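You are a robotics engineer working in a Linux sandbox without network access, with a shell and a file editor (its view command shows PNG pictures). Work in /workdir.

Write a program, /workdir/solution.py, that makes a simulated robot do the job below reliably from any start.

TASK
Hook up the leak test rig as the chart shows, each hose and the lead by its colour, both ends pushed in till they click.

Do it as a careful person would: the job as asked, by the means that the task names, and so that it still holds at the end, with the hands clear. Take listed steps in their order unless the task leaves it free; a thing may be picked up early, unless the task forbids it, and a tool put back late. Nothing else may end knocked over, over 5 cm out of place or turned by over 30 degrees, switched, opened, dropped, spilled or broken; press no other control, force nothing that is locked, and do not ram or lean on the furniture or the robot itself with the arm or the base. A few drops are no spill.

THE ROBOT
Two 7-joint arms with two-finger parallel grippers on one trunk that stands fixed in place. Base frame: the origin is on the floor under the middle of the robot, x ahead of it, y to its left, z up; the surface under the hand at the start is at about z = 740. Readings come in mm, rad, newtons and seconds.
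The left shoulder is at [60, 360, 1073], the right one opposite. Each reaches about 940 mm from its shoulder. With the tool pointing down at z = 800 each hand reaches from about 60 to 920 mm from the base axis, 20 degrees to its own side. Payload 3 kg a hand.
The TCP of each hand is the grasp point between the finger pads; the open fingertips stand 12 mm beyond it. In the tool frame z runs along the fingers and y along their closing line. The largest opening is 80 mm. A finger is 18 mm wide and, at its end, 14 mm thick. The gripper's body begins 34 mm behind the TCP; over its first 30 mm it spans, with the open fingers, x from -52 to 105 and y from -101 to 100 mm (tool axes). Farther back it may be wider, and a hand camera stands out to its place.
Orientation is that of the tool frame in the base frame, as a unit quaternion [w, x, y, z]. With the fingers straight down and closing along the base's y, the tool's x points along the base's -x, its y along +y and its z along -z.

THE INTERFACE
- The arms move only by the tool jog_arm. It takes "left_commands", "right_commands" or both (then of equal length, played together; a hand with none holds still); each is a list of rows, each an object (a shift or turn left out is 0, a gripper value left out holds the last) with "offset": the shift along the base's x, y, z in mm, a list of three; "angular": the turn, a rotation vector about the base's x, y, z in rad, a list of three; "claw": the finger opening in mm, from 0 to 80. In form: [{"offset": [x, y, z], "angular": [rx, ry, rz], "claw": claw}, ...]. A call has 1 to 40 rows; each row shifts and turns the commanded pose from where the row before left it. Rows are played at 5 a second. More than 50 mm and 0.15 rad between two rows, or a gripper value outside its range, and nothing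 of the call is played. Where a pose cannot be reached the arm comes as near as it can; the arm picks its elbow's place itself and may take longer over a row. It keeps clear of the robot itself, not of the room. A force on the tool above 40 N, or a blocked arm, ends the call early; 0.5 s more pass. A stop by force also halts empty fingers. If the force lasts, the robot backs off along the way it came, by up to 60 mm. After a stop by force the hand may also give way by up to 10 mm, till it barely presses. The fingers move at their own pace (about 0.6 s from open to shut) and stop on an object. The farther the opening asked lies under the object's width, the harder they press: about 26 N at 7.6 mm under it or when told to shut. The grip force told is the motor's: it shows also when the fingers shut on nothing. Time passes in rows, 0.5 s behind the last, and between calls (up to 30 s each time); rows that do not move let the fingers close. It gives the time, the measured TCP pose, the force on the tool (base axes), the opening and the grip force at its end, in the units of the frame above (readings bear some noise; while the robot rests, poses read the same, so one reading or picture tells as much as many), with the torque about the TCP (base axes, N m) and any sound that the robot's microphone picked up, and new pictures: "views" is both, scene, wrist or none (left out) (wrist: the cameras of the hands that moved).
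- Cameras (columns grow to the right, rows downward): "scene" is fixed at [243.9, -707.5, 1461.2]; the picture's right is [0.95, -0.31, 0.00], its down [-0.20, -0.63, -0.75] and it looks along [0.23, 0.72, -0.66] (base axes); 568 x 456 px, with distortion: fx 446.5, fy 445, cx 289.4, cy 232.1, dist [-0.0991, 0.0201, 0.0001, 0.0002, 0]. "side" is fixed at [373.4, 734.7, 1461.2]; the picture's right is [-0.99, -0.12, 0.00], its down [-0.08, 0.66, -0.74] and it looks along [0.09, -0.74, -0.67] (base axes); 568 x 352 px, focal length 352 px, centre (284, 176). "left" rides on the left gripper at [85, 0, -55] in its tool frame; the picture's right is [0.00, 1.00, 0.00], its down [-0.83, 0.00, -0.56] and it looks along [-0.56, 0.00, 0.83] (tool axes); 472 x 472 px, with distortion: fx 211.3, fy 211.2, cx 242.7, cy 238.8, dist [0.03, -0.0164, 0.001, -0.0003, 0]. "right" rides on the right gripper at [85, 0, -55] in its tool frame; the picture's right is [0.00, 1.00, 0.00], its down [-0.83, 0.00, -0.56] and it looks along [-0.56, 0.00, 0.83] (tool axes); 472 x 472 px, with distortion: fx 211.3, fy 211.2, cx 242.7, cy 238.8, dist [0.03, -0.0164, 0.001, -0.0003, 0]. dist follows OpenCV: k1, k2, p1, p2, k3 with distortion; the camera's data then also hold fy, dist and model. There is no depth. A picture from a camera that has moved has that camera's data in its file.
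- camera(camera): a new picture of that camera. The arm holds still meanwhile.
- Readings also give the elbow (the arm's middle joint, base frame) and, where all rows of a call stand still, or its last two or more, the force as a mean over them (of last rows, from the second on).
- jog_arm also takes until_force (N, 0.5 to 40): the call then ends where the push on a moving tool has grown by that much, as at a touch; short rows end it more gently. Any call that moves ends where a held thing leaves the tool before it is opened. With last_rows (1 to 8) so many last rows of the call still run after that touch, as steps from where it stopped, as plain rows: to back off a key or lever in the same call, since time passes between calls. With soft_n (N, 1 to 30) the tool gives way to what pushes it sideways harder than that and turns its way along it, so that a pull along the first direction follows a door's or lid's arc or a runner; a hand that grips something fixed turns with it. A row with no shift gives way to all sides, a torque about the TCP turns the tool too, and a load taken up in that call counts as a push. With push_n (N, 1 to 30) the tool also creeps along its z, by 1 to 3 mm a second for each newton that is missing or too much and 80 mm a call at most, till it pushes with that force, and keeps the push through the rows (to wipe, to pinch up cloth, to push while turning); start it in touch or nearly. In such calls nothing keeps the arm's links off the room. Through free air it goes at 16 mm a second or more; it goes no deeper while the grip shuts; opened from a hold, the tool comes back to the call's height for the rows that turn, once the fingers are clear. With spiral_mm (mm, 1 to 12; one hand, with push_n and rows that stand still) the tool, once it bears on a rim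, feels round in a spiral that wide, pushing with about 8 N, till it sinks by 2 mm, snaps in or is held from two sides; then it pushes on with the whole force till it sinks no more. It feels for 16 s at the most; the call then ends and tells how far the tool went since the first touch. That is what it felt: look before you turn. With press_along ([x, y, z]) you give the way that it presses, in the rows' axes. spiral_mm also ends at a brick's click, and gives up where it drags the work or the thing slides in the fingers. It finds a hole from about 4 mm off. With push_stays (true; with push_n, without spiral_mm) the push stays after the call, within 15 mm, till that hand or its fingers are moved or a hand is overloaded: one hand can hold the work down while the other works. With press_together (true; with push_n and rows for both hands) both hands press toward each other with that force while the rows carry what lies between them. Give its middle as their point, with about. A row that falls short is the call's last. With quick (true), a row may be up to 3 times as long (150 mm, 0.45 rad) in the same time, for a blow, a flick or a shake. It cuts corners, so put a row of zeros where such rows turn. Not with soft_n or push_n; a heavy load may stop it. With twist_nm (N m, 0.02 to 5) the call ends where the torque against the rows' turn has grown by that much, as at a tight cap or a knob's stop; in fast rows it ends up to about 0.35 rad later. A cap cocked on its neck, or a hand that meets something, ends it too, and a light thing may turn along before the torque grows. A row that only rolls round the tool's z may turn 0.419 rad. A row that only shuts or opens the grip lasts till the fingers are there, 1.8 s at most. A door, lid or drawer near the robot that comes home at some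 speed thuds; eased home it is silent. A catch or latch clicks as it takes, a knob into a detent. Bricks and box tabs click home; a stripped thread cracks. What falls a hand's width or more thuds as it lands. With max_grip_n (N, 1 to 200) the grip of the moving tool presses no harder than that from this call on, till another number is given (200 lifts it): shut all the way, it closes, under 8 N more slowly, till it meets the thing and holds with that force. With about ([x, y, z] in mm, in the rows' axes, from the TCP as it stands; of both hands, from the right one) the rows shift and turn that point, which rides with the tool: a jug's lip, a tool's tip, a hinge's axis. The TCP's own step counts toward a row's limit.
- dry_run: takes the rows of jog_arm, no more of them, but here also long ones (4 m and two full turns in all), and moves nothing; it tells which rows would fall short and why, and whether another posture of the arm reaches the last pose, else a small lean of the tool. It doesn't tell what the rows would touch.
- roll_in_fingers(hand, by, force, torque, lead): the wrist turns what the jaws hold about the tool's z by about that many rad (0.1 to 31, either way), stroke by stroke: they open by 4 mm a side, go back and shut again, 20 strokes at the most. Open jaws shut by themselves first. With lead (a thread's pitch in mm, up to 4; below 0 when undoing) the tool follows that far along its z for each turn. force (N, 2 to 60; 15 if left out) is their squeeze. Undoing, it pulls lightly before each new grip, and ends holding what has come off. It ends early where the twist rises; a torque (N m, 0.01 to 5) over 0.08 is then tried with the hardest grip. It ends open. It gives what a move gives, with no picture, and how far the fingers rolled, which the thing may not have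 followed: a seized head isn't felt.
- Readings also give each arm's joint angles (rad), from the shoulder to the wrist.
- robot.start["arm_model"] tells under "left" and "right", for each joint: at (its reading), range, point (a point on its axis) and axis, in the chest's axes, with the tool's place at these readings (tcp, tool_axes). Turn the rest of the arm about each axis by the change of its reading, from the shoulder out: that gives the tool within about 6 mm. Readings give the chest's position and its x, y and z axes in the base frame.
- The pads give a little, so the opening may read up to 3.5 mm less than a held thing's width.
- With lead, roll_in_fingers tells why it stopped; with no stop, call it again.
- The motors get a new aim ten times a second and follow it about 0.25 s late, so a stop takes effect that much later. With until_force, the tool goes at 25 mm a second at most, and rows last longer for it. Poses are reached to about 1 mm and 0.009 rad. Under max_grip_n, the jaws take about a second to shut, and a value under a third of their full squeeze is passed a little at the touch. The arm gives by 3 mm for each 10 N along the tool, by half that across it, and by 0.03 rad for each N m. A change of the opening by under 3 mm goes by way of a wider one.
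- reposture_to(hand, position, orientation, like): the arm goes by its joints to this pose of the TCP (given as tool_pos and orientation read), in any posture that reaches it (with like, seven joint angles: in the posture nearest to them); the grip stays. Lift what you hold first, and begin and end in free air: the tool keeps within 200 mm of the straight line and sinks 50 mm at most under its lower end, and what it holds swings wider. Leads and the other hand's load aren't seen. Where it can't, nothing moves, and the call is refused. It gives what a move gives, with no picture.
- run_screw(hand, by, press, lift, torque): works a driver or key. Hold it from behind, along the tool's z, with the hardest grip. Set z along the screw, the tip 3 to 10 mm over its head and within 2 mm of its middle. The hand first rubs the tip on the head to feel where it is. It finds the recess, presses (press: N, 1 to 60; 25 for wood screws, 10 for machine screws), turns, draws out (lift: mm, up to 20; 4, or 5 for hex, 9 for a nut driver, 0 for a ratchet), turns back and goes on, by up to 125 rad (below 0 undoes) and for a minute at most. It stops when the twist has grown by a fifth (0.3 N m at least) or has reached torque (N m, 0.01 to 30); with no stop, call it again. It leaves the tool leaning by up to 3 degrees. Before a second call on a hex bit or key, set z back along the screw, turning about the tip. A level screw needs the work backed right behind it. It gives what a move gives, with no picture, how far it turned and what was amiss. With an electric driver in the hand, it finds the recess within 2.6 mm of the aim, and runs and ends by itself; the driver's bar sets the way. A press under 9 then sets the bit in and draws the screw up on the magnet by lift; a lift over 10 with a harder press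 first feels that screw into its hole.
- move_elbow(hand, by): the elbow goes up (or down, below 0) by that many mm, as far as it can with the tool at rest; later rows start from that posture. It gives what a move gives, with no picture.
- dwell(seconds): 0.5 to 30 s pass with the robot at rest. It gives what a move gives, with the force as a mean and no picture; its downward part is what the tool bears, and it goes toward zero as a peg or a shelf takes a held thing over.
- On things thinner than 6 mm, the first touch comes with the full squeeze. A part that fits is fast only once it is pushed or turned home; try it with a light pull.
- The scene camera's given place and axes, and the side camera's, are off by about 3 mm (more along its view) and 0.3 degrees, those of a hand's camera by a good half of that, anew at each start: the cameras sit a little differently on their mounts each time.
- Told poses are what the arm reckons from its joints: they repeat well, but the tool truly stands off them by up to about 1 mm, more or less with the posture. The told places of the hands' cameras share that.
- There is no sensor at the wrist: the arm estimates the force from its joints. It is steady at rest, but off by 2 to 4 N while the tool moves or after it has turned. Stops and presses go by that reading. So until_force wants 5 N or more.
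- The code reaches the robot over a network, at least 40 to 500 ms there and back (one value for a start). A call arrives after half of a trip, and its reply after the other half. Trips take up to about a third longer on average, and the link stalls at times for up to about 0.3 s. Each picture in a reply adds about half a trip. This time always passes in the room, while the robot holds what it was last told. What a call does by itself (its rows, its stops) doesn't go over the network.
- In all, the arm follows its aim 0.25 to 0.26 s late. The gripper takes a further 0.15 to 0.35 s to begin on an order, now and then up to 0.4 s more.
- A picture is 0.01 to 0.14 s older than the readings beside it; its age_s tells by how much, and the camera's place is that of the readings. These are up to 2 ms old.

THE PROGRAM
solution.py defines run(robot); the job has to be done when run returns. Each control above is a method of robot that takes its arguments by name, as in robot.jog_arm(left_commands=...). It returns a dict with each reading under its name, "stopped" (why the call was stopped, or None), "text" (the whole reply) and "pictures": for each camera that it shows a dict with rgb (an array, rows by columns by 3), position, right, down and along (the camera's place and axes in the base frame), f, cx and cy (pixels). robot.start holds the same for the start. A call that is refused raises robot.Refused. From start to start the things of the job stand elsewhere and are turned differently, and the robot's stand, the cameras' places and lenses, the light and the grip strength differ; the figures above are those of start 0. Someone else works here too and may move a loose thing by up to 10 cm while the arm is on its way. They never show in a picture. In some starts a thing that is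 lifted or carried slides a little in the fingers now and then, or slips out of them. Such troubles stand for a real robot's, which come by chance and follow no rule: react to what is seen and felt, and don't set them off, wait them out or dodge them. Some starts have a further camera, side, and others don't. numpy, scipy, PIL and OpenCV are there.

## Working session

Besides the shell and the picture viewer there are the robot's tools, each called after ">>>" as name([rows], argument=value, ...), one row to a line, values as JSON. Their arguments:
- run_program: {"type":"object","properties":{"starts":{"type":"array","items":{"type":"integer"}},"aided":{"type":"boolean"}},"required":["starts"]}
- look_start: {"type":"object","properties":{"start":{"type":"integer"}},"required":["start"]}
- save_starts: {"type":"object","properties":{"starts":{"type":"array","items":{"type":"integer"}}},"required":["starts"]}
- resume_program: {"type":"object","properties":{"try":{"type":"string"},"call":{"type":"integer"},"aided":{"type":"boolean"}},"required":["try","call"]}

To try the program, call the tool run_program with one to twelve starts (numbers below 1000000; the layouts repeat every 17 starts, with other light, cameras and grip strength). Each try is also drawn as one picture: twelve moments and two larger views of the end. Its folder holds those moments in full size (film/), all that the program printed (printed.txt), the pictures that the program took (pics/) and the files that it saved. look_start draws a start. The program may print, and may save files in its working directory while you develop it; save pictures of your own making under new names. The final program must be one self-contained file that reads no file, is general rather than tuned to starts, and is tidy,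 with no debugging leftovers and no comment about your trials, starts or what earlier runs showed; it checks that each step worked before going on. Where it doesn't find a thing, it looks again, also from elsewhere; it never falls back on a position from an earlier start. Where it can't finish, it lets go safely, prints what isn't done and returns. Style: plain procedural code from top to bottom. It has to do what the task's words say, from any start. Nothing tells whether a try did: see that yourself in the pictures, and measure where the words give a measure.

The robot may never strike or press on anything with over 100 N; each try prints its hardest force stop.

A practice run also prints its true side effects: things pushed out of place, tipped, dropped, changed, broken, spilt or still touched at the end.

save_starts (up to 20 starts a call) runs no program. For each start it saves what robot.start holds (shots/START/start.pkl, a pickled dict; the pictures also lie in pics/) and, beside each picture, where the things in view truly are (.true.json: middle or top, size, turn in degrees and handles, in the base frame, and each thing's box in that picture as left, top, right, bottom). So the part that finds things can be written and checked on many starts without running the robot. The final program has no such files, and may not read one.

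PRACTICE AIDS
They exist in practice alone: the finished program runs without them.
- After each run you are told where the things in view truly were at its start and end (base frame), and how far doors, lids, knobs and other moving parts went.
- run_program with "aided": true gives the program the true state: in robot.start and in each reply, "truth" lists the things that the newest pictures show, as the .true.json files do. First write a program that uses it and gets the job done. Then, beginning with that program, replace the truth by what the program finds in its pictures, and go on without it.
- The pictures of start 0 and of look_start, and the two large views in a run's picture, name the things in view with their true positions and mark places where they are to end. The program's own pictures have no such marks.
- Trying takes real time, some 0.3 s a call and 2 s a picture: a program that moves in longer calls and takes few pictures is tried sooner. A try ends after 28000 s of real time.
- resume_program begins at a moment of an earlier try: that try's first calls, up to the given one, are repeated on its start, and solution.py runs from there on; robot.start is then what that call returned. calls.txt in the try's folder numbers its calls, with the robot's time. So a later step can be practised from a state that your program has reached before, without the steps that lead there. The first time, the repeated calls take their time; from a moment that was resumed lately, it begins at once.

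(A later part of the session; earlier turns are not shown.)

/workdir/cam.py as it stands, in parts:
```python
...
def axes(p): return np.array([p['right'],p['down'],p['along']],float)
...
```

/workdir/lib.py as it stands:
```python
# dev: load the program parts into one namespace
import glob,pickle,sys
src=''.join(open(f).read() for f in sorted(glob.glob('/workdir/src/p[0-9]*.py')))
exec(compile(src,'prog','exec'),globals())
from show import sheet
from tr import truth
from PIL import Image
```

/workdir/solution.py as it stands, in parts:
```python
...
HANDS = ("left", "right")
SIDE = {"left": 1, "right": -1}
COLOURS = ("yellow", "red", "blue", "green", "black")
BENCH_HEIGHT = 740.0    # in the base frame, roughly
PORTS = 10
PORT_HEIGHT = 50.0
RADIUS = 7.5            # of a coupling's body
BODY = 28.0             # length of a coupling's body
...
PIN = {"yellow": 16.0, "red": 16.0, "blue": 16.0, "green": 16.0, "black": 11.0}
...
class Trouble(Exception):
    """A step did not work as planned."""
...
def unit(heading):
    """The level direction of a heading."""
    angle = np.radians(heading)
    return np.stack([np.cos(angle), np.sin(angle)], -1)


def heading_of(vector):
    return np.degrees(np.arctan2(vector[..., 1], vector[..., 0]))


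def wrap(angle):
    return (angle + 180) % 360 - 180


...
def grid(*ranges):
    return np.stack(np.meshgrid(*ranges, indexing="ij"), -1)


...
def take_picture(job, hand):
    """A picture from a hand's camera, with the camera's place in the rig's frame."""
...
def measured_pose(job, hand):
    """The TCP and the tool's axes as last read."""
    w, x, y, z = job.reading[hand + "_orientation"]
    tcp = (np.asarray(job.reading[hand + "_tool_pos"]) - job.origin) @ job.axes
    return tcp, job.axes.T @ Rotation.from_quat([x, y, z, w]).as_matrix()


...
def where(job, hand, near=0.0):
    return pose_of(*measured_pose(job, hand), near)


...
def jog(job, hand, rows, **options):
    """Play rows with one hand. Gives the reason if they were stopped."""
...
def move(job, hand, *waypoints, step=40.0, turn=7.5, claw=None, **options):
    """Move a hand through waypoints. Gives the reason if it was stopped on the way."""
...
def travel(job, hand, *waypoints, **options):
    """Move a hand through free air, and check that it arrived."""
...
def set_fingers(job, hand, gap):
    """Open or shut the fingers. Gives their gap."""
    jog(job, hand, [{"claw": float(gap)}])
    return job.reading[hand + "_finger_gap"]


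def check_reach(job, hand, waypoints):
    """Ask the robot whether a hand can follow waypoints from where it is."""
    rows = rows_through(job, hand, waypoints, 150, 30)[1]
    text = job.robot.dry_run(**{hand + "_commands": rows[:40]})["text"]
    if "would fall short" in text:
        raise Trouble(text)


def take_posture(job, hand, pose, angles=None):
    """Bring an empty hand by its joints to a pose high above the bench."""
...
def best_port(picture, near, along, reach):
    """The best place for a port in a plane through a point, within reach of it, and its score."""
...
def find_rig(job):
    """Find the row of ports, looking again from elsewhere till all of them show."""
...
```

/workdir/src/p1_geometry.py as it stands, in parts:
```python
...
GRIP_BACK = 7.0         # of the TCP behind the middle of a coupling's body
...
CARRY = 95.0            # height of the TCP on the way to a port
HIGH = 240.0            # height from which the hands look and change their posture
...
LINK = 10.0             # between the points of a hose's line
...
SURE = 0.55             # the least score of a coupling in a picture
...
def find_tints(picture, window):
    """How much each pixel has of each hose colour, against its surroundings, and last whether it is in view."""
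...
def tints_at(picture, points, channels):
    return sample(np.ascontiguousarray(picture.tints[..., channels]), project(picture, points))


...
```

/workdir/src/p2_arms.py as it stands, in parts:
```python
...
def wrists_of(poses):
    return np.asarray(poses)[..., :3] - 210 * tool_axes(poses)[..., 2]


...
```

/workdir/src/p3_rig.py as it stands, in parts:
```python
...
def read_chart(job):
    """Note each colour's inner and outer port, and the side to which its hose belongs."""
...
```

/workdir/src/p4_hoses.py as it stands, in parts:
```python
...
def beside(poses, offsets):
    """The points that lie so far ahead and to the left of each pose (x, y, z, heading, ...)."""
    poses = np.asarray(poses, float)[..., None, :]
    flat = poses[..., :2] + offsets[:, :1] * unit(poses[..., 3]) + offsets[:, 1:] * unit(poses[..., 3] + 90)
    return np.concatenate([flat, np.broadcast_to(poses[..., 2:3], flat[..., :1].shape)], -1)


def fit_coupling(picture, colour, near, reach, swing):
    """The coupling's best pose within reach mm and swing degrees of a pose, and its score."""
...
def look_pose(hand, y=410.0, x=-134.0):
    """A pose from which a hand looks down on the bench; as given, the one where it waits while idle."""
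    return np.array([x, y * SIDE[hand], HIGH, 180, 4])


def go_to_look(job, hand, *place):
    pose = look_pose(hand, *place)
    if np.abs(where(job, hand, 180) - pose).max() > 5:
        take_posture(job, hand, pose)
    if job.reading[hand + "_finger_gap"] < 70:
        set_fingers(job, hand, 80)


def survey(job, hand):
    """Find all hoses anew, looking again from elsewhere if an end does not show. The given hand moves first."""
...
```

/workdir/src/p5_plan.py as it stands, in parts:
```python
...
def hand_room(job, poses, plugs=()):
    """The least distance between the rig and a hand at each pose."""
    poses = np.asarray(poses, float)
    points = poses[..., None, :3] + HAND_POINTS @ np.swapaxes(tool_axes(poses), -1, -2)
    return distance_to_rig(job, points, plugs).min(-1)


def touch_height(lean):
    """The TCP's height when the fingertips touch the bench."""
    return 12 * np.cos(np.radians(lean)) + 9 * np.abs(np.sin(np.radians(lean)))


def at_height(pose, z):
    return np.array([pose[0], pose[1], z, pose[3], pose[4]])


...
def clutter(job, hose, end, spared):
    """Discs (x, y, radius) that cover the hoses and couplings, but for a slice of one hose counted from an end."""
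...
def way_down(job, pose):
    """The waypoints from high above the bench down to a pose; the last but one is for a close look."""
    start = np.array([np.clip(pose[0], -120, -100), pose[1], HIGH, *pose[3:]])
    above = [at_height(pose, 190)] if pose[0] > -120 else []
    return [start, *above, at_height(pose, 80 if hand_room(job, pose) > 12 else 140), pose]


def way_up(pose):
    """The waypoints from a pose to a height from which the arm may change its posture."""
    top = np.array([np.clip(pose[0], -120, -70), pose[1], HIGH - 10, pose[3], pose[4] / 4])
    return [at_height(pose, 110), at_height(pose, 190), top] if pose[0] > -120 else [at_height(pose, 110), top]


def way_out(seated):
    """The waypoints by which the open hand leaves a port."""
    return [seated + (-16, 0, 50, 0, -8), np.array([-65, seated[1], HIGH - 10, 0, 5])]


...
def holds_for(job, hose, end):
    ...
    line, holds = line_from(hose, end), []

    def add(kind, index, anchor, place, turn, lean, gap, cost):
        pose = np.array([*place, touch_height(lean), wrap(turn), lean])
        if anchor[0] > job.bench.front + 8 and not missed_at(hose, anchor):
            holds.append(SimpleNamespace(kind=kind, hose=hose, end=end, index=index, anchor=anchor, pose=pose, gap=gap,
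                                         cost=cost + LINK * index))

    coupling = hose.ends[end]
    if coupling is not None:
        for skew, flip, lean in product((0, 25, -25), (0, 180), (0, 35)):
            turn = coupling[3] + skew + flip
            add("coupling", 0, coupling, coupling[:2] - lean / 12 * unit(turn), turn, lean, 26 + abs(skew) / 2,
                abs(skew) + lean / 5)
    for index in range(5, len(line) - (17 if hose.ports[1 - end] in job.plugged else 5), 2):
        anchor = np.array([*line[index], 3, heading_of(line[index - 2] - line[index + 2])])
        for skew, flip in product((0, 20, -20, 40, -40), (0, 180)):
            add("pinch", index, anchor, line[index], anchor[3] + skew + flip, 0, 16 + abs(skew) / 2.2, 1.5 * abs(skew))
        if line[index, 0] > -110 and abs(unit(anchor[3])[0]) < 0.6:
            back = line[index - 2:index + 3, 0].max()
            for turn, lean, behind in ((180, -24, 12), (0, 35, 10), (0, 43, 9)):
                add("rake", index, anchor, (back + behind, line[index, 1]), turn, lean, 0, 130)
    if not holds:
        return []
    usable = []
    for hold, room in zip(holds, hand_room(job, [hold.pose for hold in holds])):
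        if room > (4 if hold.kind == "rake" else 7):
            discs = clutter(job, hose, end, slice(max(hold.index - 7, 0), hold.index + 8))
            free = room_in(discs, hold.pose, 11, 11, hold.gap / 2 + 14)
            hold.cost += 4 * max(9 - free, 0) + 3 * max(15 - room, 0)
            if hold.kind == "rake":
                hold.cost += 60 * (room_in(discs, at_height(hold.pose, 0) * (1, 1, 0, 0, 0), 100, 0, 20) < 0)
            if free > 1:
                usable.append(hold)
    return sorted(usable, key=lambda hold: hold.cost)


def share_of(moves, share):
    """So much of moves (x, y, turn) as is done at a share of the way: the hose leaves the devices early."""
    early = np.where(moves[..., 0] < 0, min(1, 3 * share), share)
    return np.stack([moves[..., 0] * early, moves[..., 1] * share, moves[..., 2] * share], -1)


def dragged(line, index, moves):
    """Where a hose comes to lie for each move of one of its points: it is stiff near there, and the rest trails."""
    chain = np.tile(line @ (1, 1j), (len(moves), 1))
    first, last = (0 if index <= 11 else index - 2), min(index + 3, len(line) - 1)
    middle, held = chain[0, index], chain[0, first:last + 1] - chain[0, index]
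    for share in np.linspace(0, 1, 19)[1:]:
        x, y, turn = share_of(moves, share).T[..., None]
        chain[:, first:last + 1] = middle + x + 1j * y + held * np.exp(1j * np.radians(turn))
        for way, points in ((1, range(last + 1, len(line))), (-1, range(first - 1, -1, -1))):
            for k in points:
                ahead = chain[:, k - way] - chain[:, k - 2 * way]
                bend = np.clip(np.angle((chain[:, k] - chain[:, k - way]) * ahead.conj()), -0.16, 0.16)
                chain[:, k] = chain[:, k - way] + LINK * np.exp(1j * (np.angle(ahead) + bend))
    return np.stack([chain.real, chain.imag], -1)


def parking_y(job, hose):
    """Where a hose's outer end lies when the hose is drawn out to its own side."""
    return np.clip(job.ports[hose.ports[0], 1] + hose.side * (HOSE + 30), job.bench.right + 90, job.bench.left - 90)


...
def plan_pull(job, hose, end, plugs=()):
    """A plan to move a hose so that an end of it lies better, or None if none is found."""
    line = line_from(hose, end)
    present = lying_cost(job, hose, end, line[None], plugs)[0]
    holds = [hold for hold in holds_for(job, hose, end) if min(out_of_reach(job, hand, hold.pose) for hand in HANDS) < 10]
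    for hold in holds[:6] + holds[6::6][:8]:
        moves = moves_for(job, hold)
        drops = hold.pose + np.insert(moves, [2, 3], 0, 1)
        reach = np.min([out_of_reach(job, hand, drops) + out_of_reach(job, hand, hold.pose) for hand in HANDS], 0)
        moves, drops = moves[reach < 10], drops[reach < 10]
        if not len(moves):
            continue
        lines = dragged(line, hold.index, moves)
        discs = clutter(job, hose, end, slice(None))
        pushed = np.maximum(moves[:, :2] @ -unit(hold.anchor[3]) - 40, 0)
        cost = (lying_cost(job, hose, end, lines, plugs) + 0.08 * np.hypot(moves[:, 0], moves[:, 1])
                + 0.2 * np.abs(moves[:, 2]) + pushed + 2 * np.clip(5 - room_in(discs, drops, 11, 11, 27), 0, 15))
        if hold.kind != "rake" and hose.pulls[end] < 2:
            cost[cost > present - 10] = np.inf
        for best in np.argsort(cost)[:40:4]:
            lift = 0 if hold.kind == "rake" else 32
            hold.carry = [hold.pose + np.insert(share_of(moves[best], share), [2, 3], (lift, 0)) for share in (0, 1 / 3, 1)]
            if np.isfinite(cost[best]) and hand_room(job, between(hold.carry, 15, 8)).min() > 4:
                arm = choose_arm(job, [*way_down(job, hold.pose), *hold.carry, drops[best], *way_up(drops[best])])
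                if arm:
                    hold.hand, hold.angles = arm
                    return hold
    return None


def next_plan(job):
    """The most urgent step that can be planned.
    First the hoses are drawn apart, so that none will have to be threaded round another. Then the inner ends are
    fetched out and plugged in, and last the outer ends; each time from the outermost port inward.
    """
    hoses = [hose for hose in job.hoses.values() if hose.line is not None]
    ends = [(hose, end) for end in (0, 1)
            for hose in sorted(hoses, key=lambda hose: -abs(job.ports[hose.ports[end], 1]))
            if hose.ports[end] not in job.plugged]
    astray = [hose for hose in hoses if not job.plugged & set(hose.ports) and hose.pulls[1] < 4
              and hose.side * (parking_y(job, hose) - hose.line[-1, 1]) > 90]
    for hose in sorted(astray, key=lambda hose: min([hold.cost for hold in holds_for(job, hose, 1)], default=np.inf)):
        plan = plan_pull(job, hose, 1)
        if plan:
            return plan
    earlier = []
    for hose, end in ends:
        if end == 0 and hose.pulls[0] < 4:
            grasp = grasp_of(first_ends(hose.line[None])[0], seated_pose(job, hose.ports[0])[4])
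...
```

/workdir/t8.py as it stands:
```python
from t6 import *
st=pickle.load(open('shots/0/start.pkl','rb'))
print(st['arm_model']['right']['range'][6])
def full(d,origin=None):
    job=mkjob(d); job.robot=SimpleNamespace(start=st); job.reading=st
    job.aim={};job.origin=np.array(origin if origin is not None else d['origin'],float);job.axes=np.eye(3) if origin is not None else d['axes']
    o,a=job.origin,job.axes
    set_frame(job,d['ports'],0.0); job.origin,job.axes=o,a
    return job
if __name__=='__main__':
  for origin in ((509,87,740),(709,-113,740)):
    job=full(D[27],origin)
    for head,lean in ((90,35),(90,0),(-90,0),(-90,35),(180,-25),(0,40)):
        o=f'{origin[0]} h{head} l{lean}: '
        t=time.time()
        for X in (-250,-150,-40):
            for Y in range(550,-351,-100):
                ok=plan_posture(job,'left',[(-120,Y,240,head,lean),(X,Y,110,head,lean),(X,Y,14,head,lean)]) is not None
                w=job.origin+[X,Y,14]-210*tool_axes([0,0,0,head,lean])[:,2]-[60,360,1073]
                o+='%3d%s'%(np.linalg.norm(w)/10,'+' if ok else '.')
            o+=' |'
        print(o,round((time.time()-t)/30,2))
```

View /workdir/v/a.png

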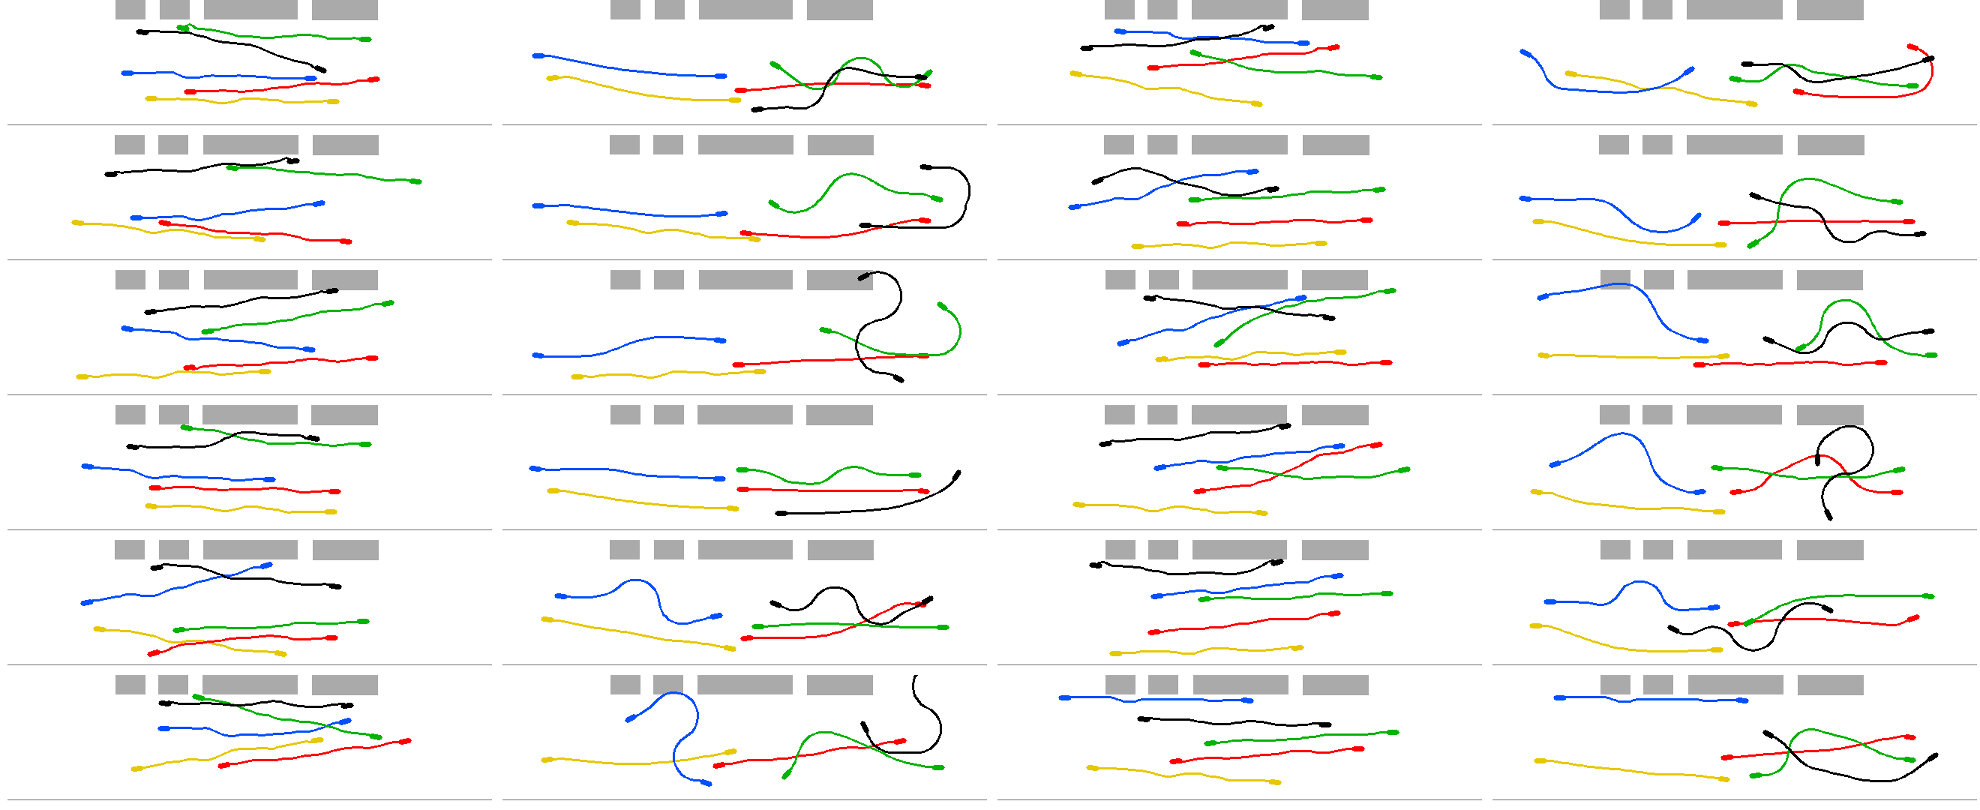

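```bash
cd /workdir && python - <<'EOF'
s=open('src/p5_plan.py').read()
a=s.index("def dragged"); b=s.index("def parking_y")
s=s[:a]+'''def dragged(line, index, moves):
    """Where a hose comes to lie for each move of one of its points: it is stiff near there, and the rest trails."""
    chain = np.tile(line @ (1, 1j), (len(moves), 1))
    first, last = (0 if index <= 11 else index - 4), min(index + 5, len(line) - 1)
    middle, held = chain[0, index], chain[0, first:last + 1] - chain[0, index]
    for share in np.linspace(0, 1, 19)[1:]:
        x, y, turn = share_of(moves, share).T[..., None]
        chain[:, first:last + 1] = middle + x + 1j * y + held * np.exp(1j * np.radians(turn))
        for way, ends in ((1, range(last, len(line) - 1, 4)), (-1, range(first, 0, -4))):
            for k in ends:
                count = min(4, len(line) - 1 - k if way > 0 else k)
                trail = np.exp(1j * np.angle(chain[:, k + way * count] - chain[:, k]))
                steps = np.arange(1, count + 1)
                chain[:, k + way * steps] = chain[:, k, None] + LINK * steps * trail[:, None]
    return np.stack([chain.real, chain.imag], -1)


'''+s[b:]
s=s.replace('''    coupling = hose.ends[end]
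    if coupling is not None:
        for skew, flip, lean in product((0, 25, -25), (0, 180), (0, 35)):
            turn = coupling[3] + skew + flip
            add("coupling", 0, coupling, coupling[:2] - lean / 12 * unit(turn), turn, lean, 26 + abs(skew) / 2,
                abs(skew) + lean / 5)
''','''    for index, coupling in ((0, hose.ends[end]), (len(line) - 1, hose.ends[1 - end])):
        for skew, flip, lean in product((0, 25, -25), (0, 180), (0, 35)) if coupling is not None else ():
            turn = coupling[3] + skew + flip
            add("coupling", index, coupling, coupling[:2] - lean / 12 * unit(turn), turn, lean, 26 + abs(skew) / 2,
                abs(skew) + lean / 5)
''')
s=s.replace('''            discs = clutter(job, hose, end, slice(max(hold.index - 7, 0), hold.index + 8))
''','''            nearer = end if hold.index < len(line) / 2 else 1 - end
            index = min(hold.index, len(line) - 1 - hold.index)
            discs = clutter(job, hose, nearer, slice(max(index - 7, 0), index + 8))
''')
s=s.replace("pushed = np.maximum(moves[:, :2] @ -unit(hold.anchor[3]) - 40, 0)","pushed = np.maximum(moves[:, :2] @ unit(heading_of(line[-1] - line[0])) - 40, 0) * (hold.index < len(line) - 12)")
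s=s.replace("and hose.side * (parking_y(job, hose) - hose.line[-1, 1]) > 90]","and hose.side * (parking_y(job, hose) - hose.line[-1, 1]) > (220 if hose.pulls[0] else 100)]")
open('src/p5_plan.py','w').write(s)
EOF
cat > src/p6_act.py <<'EOF'
# ---------------------------------------------------------------- handling

def fit_hose(picture, colour, near):
    """The hose's best pose beside a pose (x, y, z, heading), and its score."""
    shifts = grid(np.arange(-10, 10.1, 0.5), np.arange(-15, 16, 5)).reshape(-1, 2)
    poses = near + np.column_stack([shifts[:, :1] * unit(near[3] + 90), 0 * shifts[:, 0], shifts[:, 1]])
    patch = grid(np.linspace(-12, 12, 9), (-1.5, 0, 1.5, -7, 7)).reshape(-1, 2)
    weights = np.where(np.abs(patch[:, 1]) < 2, 1 / 27, -0.3 / 18)
    score = tints_at(picture, beside(poses, patch), COLOURS.index(colour)) @ weights - 0.01 * np.abs(shifts[:, 0])
    return np.average(poses, 0, np.exp((score - score.max()) / 0.02)), score.max()


def aim_closely(job, plan):
    """Look at the place from just above it, and give the pose in which to take hold."""
    picture = find_tints(take_picture(job, plan.hand), 85)
    if plan.kind in ("plug", "coupling"):
        seen, score = fit_coupling(picture, plan.hose.colour, plan.anchor, 10, 10)
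    else:
        seen, score = fit_hose(picture, plan.hose.colour, plan.anchor)
    if score < (SURE if plan.kind in ("plug", "coupling") else 0.4):
        raise Trouble(f"the {plan.hose.colour} hose is not where it was seen")
    pose = plan.pose + np.array([*(seen - plan.anchor)[:2], 0, 0, 0])
    turned = pose + (0, 0, 0, np.clip(wrap(seen[3] - plan.anchor[3]), -8, 8), 0)
    if plan.kind != "rake" and hand_room(job, turned) > 6:
        return turned
    if hand_room(job, pose) < 2:
        raise Trouble("there is no room for the hand")
    return pose


def feel_down(job, hand, pose):
    """Lower the fingertips till they touch. Gives how far above the bench that was."""
    for _ in range(2):
        move(job, hand, at_height(pose, touch_height(pose[4]) - 6), step=4, until_force=6)
        height = where(job, hand)[2] - touch_height(pose[4])
        if height < 3.5:
            break
    return height


def holds_thing(job, plan):
    """Whether the fingers' gap fits what the plan takes hold of."""
    low, high = (11, 18) if plan.kind in ("plug", "coupling") else (0.6, 7.5)
    return plan.kind == "rake" or low < job.reading[plan.hand + "_finger_gap"] < high


def take_hold(job, plan):
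    """Bring the hand down to a hose and take hold of it. Gives the pose in which it did."""
    hand, other = plan.hand, HANDS[plan.hand == "left"]
    *above, close, _ = way_down(job, plan.pose)
    poses = np.array([plan.pose, *plan.carry])
    if (SIDE[other] * np.vstack([poses[:, :3], wrists_of(poses)])[:, 1]).max() > 140:
        take_posture(job, other, look_pose(other, 640))
    take_posture(job, hand, above[0], plan.angles)
    check_reach(job, hand, [*above[1:], close, plan.pose, *plan.carry])
    travel(job, hand, *above[1:], close)
    pose = aim_closely(job, plan)
    set_fingers(job, hand, plan.gap)
    travel(job, hand, at_height(pose, close[2]), *([at_height(pose, pose[2] + 25)] if close[2] < 100 else []), step=20)
    plan.hose.misses.append(plan.anchor[:2])
    if feel_down(job, hand, pose) > 3.5:
        raise Trouble("the fingers do not get down to the bench")
    pose[2] = where(job, hand)[2] + 1
    move(job, hand, pose)
    if plan.kind != "rake":
        set_fingers(job, hand, 0)
    if not holds_thing(job, plan):
        raise Trouble(f"the fingers did not get the {plan.hose.colour} hose alone")
    plan.hose.misses.pop()
    return pose


def pull(job, plan):
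    """Move a hose as planned and lay it down."""
    plan.hose.pulls[plan.end] += 1
    pose = take_hold(job, plan)
    rise = plan.carry[0][2] - plan.pose[2]
    drop = at_height(plan.carry[-1], pose[2])
    travel(job, plan.hand, at_height(pose, pose[2] + rise), *(at_height(way, pose[2] + rise) for way in plan.carry[1:]),
           step=12 if plan.kind == "rake" else 22, turn=6)
    if plan.kind != "rake":
        move(job, plan.hand, drop + (0, 0, 1.5, 0, 0), step=4, until_force=7)
        set_fingers(job, plan.hand, plan.gap + 4)
    travel(job, plan.hand, *way_up(drop))


def aim_at_port(job, plan, pose):
    """From before a port, see the held coupling and the port. Gives the hand's pose with the coupling home."""
    picture = find_tints(take_picture(job, plan.hand), 101)
    held, score = fit_coupling(picture, plan.hose.colour, np.array([pose[0] + GRIP_BACK, pose[1], PORT_HEIGHT, 0]), 10, 0)
    ahead = held[0] - pose[0]
    if score < SURE or not holds_thing(job, plan) or not 1 < ahead < 18:
        raise Trouble(f"the {plan.hose.colour} coupling does not sit right in the fingers")
    port, score = best_port(picture, job.ports[plan.hose.ports[plan.end]], np.eye(3)[1:], 8)
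    return np.array([-BODY / 2 - ahead, pose[1] + (port[1] - held[1]) * (score > 0.45), *pose[2:]])


def push_home(job, plan, home):
    """Push the held coupling into its port: straight, else feeling for the hole, else rocking it."""
    hand, inward = plan.hand, job.axes[:, 0].tolist()
    pin = np.array([PIN[plan.hose.colour], 0, 0, 0, 0])
    for rise in (0, -3, 3):
        aim = home + (0, 0, rise, 0, 0)
        travel(job, hand, aim - pin - (8, 0, 0, 0, 0), step=10)
        job.heard = ""
        move(job, hand, aim + (8, 0, 0, 0, 0), step=2, until_force=16)
        if "snap" not in job.heard:
            jog(job, hand, [{"offset": [0, 0, 0]}] * 5, push_n=16, spiral_mm=6, press_along=inward)
        for rock in (0.015, -0.015, -0.015, 0.015):
            if "snap" in job.heard or where(job, hand)[0] < home[0] - pin[0] + 2 or not holds_thing(job, plan):
                break
            jog(job, hand, [{"angular": (rock * job.axes[:, 1]).tolist()}] * 5, push_n=14, press_along=inward,
                about=(job.axes @ (-home[0], 0, PORT_HEIGHT - home[2])).tolist())
        if "snap" in job.heard and where(job, hand)[0] > home[0] - 7:
            return
        if not holds_thing(job, plan):
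            break
        move(job, hand, where(job, hand) - pin - (6, 0, 0, 0, 0), step=5)
    raise Trouble(f"the {plan.hose.colour} coupling did not click home")


def plug(job, plan):
    """Take a coupling and push it into its port till it clicks."""
    grasp = take_hold(job, plan)
    before = at_height(plan.carry[-1], grasp[2] + PORT_HEIGHT - RADIUS)
    travel(job, plan.hand, at_height(grasp, CARRY), *plan.carry[1:-1], before, step=22, turn=6)
    push_home(job, plan, aim_at_port(job, plan, before))
    job.plugged.add(plan.hose.ports[plan.end])
    set_fingers(job, plan.hand, 28)
    travel(job, plan.hand, *way_out(where(job, plan.hand)), step=25)


def let_go(job, hand):
    """After trouble: lay down on the bench whatever a hand holds, and raise the hand."""
    job.aim[hand] = measured_pose(job, hand)
    pose = where(job, hand)
    if pose[2] > HIGH - 30:
        return
    if 0.6 < job.reading[hand + "_finger_gap"] < 22 and job.reading[hand + "_finger_force"] > 5:
        if pose[2] > 30:
            move(job, hand, np.array([min(pose[0], -170), *pose[1:]]), step=12)
            feel_down(job, hand, where(job, hand))
        set_fingers(job, hand, 28)
    pose = where(job, hand)
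    back = pose - (12, 0, 0, 0, 0) if hand_room(job, pose) < 8 else pose
    move(job, hand, back + (0, 0, 12, 0, 0), *way_up(back), step=25)


# ---------------------------------------------------------------- the job

def hook_up(job):
    """Look, plan and act till every port is plugged, or nothing more can be done."""
    find_rig(job)
    go_to_look(job, "right")
    read_chart(job)
    hand, idle = "left", 0
    for _ in range(70):
        survey(job, hand)
        if len(job.plugged) == PORTS or idle > 2:
            return
        plan = next_plan(job)
        idle = 0 if plan else idle + 1
        if plan is None:
            for hose in job.hoses.values():
                hose.misses.clear()
            continue
        hand = plan.hand
        try:
            (plug if plan.kind == "plug" else pull)(job, plan)
        except Trouble as trouble:
            print("Looking again:", trouble)
            let_go(job, hand)


def run(robot):
    job = SimpleNamespace(robot=robot, reading=robot.start, origin=np.array([0, 0, BENCH_HEIGHT]), axes=np.eye(3),
                          ports=np.zeros((0, 3)), boxes=[], bench=None, hoses={}, plugged=set(), heard="")
    job.aim = {hand: measured_pose(job, hand) for hand in HANDS}
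    try:
        hook_up(job)
    except (Trouble, robot.Refused) as trouble:
        print("Stopped:", trouble)
        for hand in HANDS:
            let_go(job, hand)
    missing = [f"the {hose.colour} hose's {('inner', 'outer')[end]} end"
               for hose in job.hoses.values() for end in (0, 1) if hose.ports[end] not in job.plugged]
    if missing or not job.hoses:
        print("Not plugged in:", ", ".join(missing) or "all hoses")
    else:
        print("All ten ends have clicked home as the chart shows.")
EOF
cat > src/dev.py <<'EOF'


# ======== dev hooks
import pickle,copy,time
LOG=[];TXT=open('log.txt','w');LIMIT=%LIMIT%
def say(*a):
    print(*a,file=TXT);TXT.flush()
def r1(x): return np.round(np.asarray(x,float),1).tolist()
def hook(name,after):
    f=globals()[name]
    def g(*a,**k):
        r=f(*a,**k);after(r,*a,**k);return r
    globals()[name]=g
PICS=[]
def keep(p,job,hand):
    q=copy.copy(p);q.rgb=cv2.imencode('.png',p.rgb.astype(np.uint8))[1];PICS.append(q)
hook('take_picture',keep)
def state(job):
    return dict(hoses=copy.deepcopy(job.hoses),plugged=set(job.plugged),origin=job.origin,axes=job.axes,ports=job.ports,boxes=job.boxes,bench=job.bench,t=job.reading['t'],npic=len(PICS))
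def planned(p,job):
    LOG.append(dict(state(job),plan=copy.deepcopy(p)))
    pickle.dump((LOG,PICS),open('log.pkl','wb'))
    say('#%d t=%.0f'%(len(LOG)-1,job.reading['t']),None if p is None else f'{p.hose.colour}{p.end} {p.kind}{p.index} {p.hand} {np.round(p.pose).tolist()} -> {np.round(p.carry[-1]).tolist()}')
    if len(LOG)>LIMIT: raise Trouble('limit')
hook('next_plan',planned)
hook('aim_closely',lambda r,job,p:say('  aim',r1(r-p.pose)))
hook('feel_down',lambda r,job,h,p:say('  touch',r1(r),r1(job.reading[h+'_force'])))
hook('take_hold',lambda r,job,p:say('  gap',job.reading[p.hand+'_finger_gap']))
hook('aim_at_port',lambda r,job,p,b:say('  home',r1(r),'from',r1(b)))
hook('push_home',lambda r,job,p,h:say('  seated',r1(where(job,p.hand)-h),r1(job.reading[p.hand+'_force'])))
hook('best_port',lambda r,pic,near,along,reach:reach==8 and say('  port',r1(r[0]-near),round(r[1],2)))
hook('fit_coupling',lambda r,pic,c,near,reach,swing:reach>6 and say('  fit',c,reach,r1(r[0]-near),round(r[1],2)))
hook('fit_hose',lambda r,pic,c,near:say('  fithose',c,r1(r[0]-near),round(r[1],2)))
def jogged(r,job,hand,rows,**o):
    if 'push_n' in o or (r and 'until_force' not in o) or o.get('until_force',0)>10 or job.reading.get('heard'):
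        say('  jog',{k:v for k,v in o.items() if k in('until_force','spiral_mm','push_n')},'at',r1(where(job,hand)),'F',r1(job.reading[hand+'_force']),job.reading.get('heard'),(r or '')[:90])
hook('jog',jogged)
hook('find_hose',lambda r,job,h,*a:r or say('  unseen',h.colour))
_print=print
def print(*a,**k):
    _print(*a,**k)
    if 'file' not in k: say('!!',*a)
_hook_up=hook_up
def hook_up(job):
    try: _hook_up(job)
    finally:
        LOG.append(dict(state(job),plan=None));pickle.dump((LOG,PICS),open('log.pkl','wb'))
        print('steps',len(LOG)-1,'origin',r1(job.origin),[r1((job.origin+job.axes@p)[1]) for p in job.ports])
EOF
cat > build.py <<'EOF'
import glob,sys
s=''.join(open(f).read() for f in sorted(glob.glob('src/p[0-9]*.py')))
if len(sys.argv)>1: s+=open('src/dev.py').read().replace('%LIMIT%',sys.argv[1])
compile(s,'x','exec');open('solution.py','w').write(s)
EOF
python t11.py; python build.py 40
```

```text
[-3.64774, 2.07694]
27: yel1:coup0L red1:coup0R blu1:coup0L bla1:coup0R gre1:rake13L gre1:coup0R bla0:coup49R gre0:coup0L bla0:coup0R bla0:plug0R 0.5
28: gre1:coup0R red1:pinc19R blu1:rake17L blu1:pinc11R bla1:rake13R bla1:coup0R gre0:pinc43R bla0:plug0L 0.4
29: red1:coup0R blu1:pinc5L bla1:rake31L bla1:pinc23L bla1:coup0R gre0:rake17R gre0:pinc7R bla0:pinc37R bla0:pinc29R bla0:pinc29R bla0:pinc25R bla0:pinc23R bla0:pinc19R bla0:pinc11R bla0:coup0L bla0:plug0L 0.3
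30: yel1:coup0L red1:coup0R blu1:coup0L gre1:coup0R bla1:pinc11R blu0:rake5L gre0:coup0L blu0:plug0R 0.6
31: red1:coup0R gre1:coup0R blu1:coup0L bla1:rake31L bla1:pinc23R bla1:coup0R gre0:rake5R gre0:coup0L bla0:pinc5R blu0:plug0R 0.3
32: yel1:coup0L gre1:coup0R blu1:coup0L bla1:rake15R bla1:coup0R blu0:coup0R gre0:pinc25R gre0:pinc19R bla0:plug0R 0.2
33: yel1:coup0L red1:coup0R blu1:coup0L gre1:rake5R gre1:coup0R bla1:rake29L bla1:pinc21R bla1:pinc21R bla1:pinc5R gre0:rake5R gre0:coup0L bla0:pinc33R bla0:coup0R bla0:plug0R 0.3
35: blu1:coup0L red1:coup0R bla1:rake41L bla1:pinc33R bla1:coup0R red0:coup0L bla0:coup0R blu0:coup0R blu0:plug0R 0.5
37: yel1:coup0L blu1:coup0L gre1:coup0R red1:coup0L red1:coup0R bla1:rake5R bla1:coup0R bla0:coup0L blu0:rake5L bla0:plug0L 0.3
38: yel1:coup0R yel1:coup0L red1:coup0R gre1:coup0R blu1:coup0L bla0:coup0L bla1:pinc35L bla1:coup0R blu0:rake5L gre0:coup0R bla0:coup0L bla0:plug0L 0.3
41: yel1:coup0L gre1:pinc5R blu1:pinc5L bla1:rake7R bla1:pinc13R blu0:coup0L gre0:pinc11R yel0:pinc9L bla0:pinc29R bla0:coup0R bla0:plug0L 0.2
42: yel1:coup0L gre1:coup0R red1:pinc7R bla1:rake5R bla1:pinc19R bla1:pinc5R blu0:coup49L gre0:coup0L red0:coup0L bla0:coup0R gre0:pinc5R gre0:coup0L bla0:coup0R bla0:coup0L bla0:plug0R 0.5
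```

```bash
cd /workdir && wc -l src/*.py && cat build.py src/dev.py
```

```text
   48 src/dev.py
   19 src/dev_collect.py
  176 src/p1_geometry.py
  207 src/p2_arms.py
  130 src/p3_rig.py
  185 src/p4_hoses.py
  296 src/p5_plan.py
  190 src/p6_act.py
 1251 total
import glob,sys
s=''.join(open(f).read() for f in sorted(glob.glob('src/p[0-9]*.py')))
if len(sys.argv)>1: s+=open('src/dev.py').read().replace('%LIMIT%',sys.argv[1])
compile(s,'x','exec');open('solution.py','w').write(s)


# ======== dev hooks
import pickle,copy,time
LOG=[];TXT=open('log.txt','w');LIMIT=%LIMIT%
def say(*a):
    print(*a,file=TXT);TXT.flush()
def r1(x): return np.round(np.asarray(x,float),1).tolist()
def hook(name,after):
    f=globals()[name]
    def g(*a,**k):
        r=f(*a,**k);after(r,*a,**k);return r
    globals()[name]=g
PICS=[]
def keep(p,job,hand):
    q=copy.copy(p);q.rgb=cv2.imencode('.png',p.rgb.astype(np.uint8))[1];PICS.append(q)
hook('take_picture',keep)
def state(job):
    return dict(hoses=copy.deepcopy(job.hoses),plugged=set(job.plugged),origin=job.origin,axes=job.axes,ports=job.ports,boxes=job.boxes,bench=job.bench,t=job.reading['t'],npic=len(PICS))
def planned(p,job):
    LOG.append(dict(state(job),plan=copy.deepcopy(p)))
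    pickle.dump((LOG,PICS),open('log.pkl','wb'))
    say('#%d t=%.0f'%(len(LOG)-1,job.reading['t']),None if p is None else f'{p.hose.colour}{p.end} {p.kind}{p.index} {p.hand} {np.round(p.pose).tolist()} -> {np.round(p.carry[-1]).tolist()}')
    if len(LOG)>LIMIT: raise Trouble('limit')
hook('next_plan',planned)
hook('aim_closely',lambda r,job,p:say('  aim',r1(r-p.pose)))
hook('feel_down',lambda r,job,h,p:say('  touch',r1(r),r1(job.reading[h+'_force'])))
hook('take_hold',lambda r,job,p:say('  gap',job.reading[p.hand+'_finger_gap']))
hook('aim_at_port',lambda r,job,p,b:say('  home',r1(r),'from',r1(b)))
hook('push_home',lambda r,job,p,h:say('  seated',r1(where(job,p.hand)-h),r1(job.reading[p.hand+'_force'])))
hook('best_port',lambda r,pic,near,along,reach:reach==8 and say('  port',r1(r[0]-near),round(r[1],2)))
hook('fit_coupling',lambda r,pic,c,near,reach,swing:reach>6 and say('  fit',c,reach,r1(r[0]-near),round(r[1],2)))
hook('fit_hose',lambda r,pic,c,near:say('  fithose',c,r1(r[0]-near),round(r[1],2)))
def jogged(r,job,hand,rows,**o):
    if 'push_n' in o or (r and 'until_force' not in o) or o.get('until_force',0)>10 or job.reading.get('heard'):
        say('  jog',{k:v for k,v in o.items() if k in('until_force','spiral_mm','push_n')},'at',r1(where(job,hand)),'F',r1(job.reading[hand+'_force']),job.reading.get('heard'),(r or '')[:90])
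hook('jog',jogged)
hook('find_hose',lambda r,job,h,*a:r or say('  unseen',h.colour))
_print=print
def print(*a,**k):
    _print(*a,**k)
    if 'file' not in k: say('!!',*a)
_hook_up=hook_up
def hook_up(job):
    try: _hook_up(job)
    finally:
        LOG.append(dict(state(job),plan=None));pickle.dump((LOG,PICS),open('log.pkl','wb'))
        print('steps',len(LOG)-1,'origin',r1(job.origin),[r1((job.origin+job.axes@p)[1]) for p in job.ports])
```

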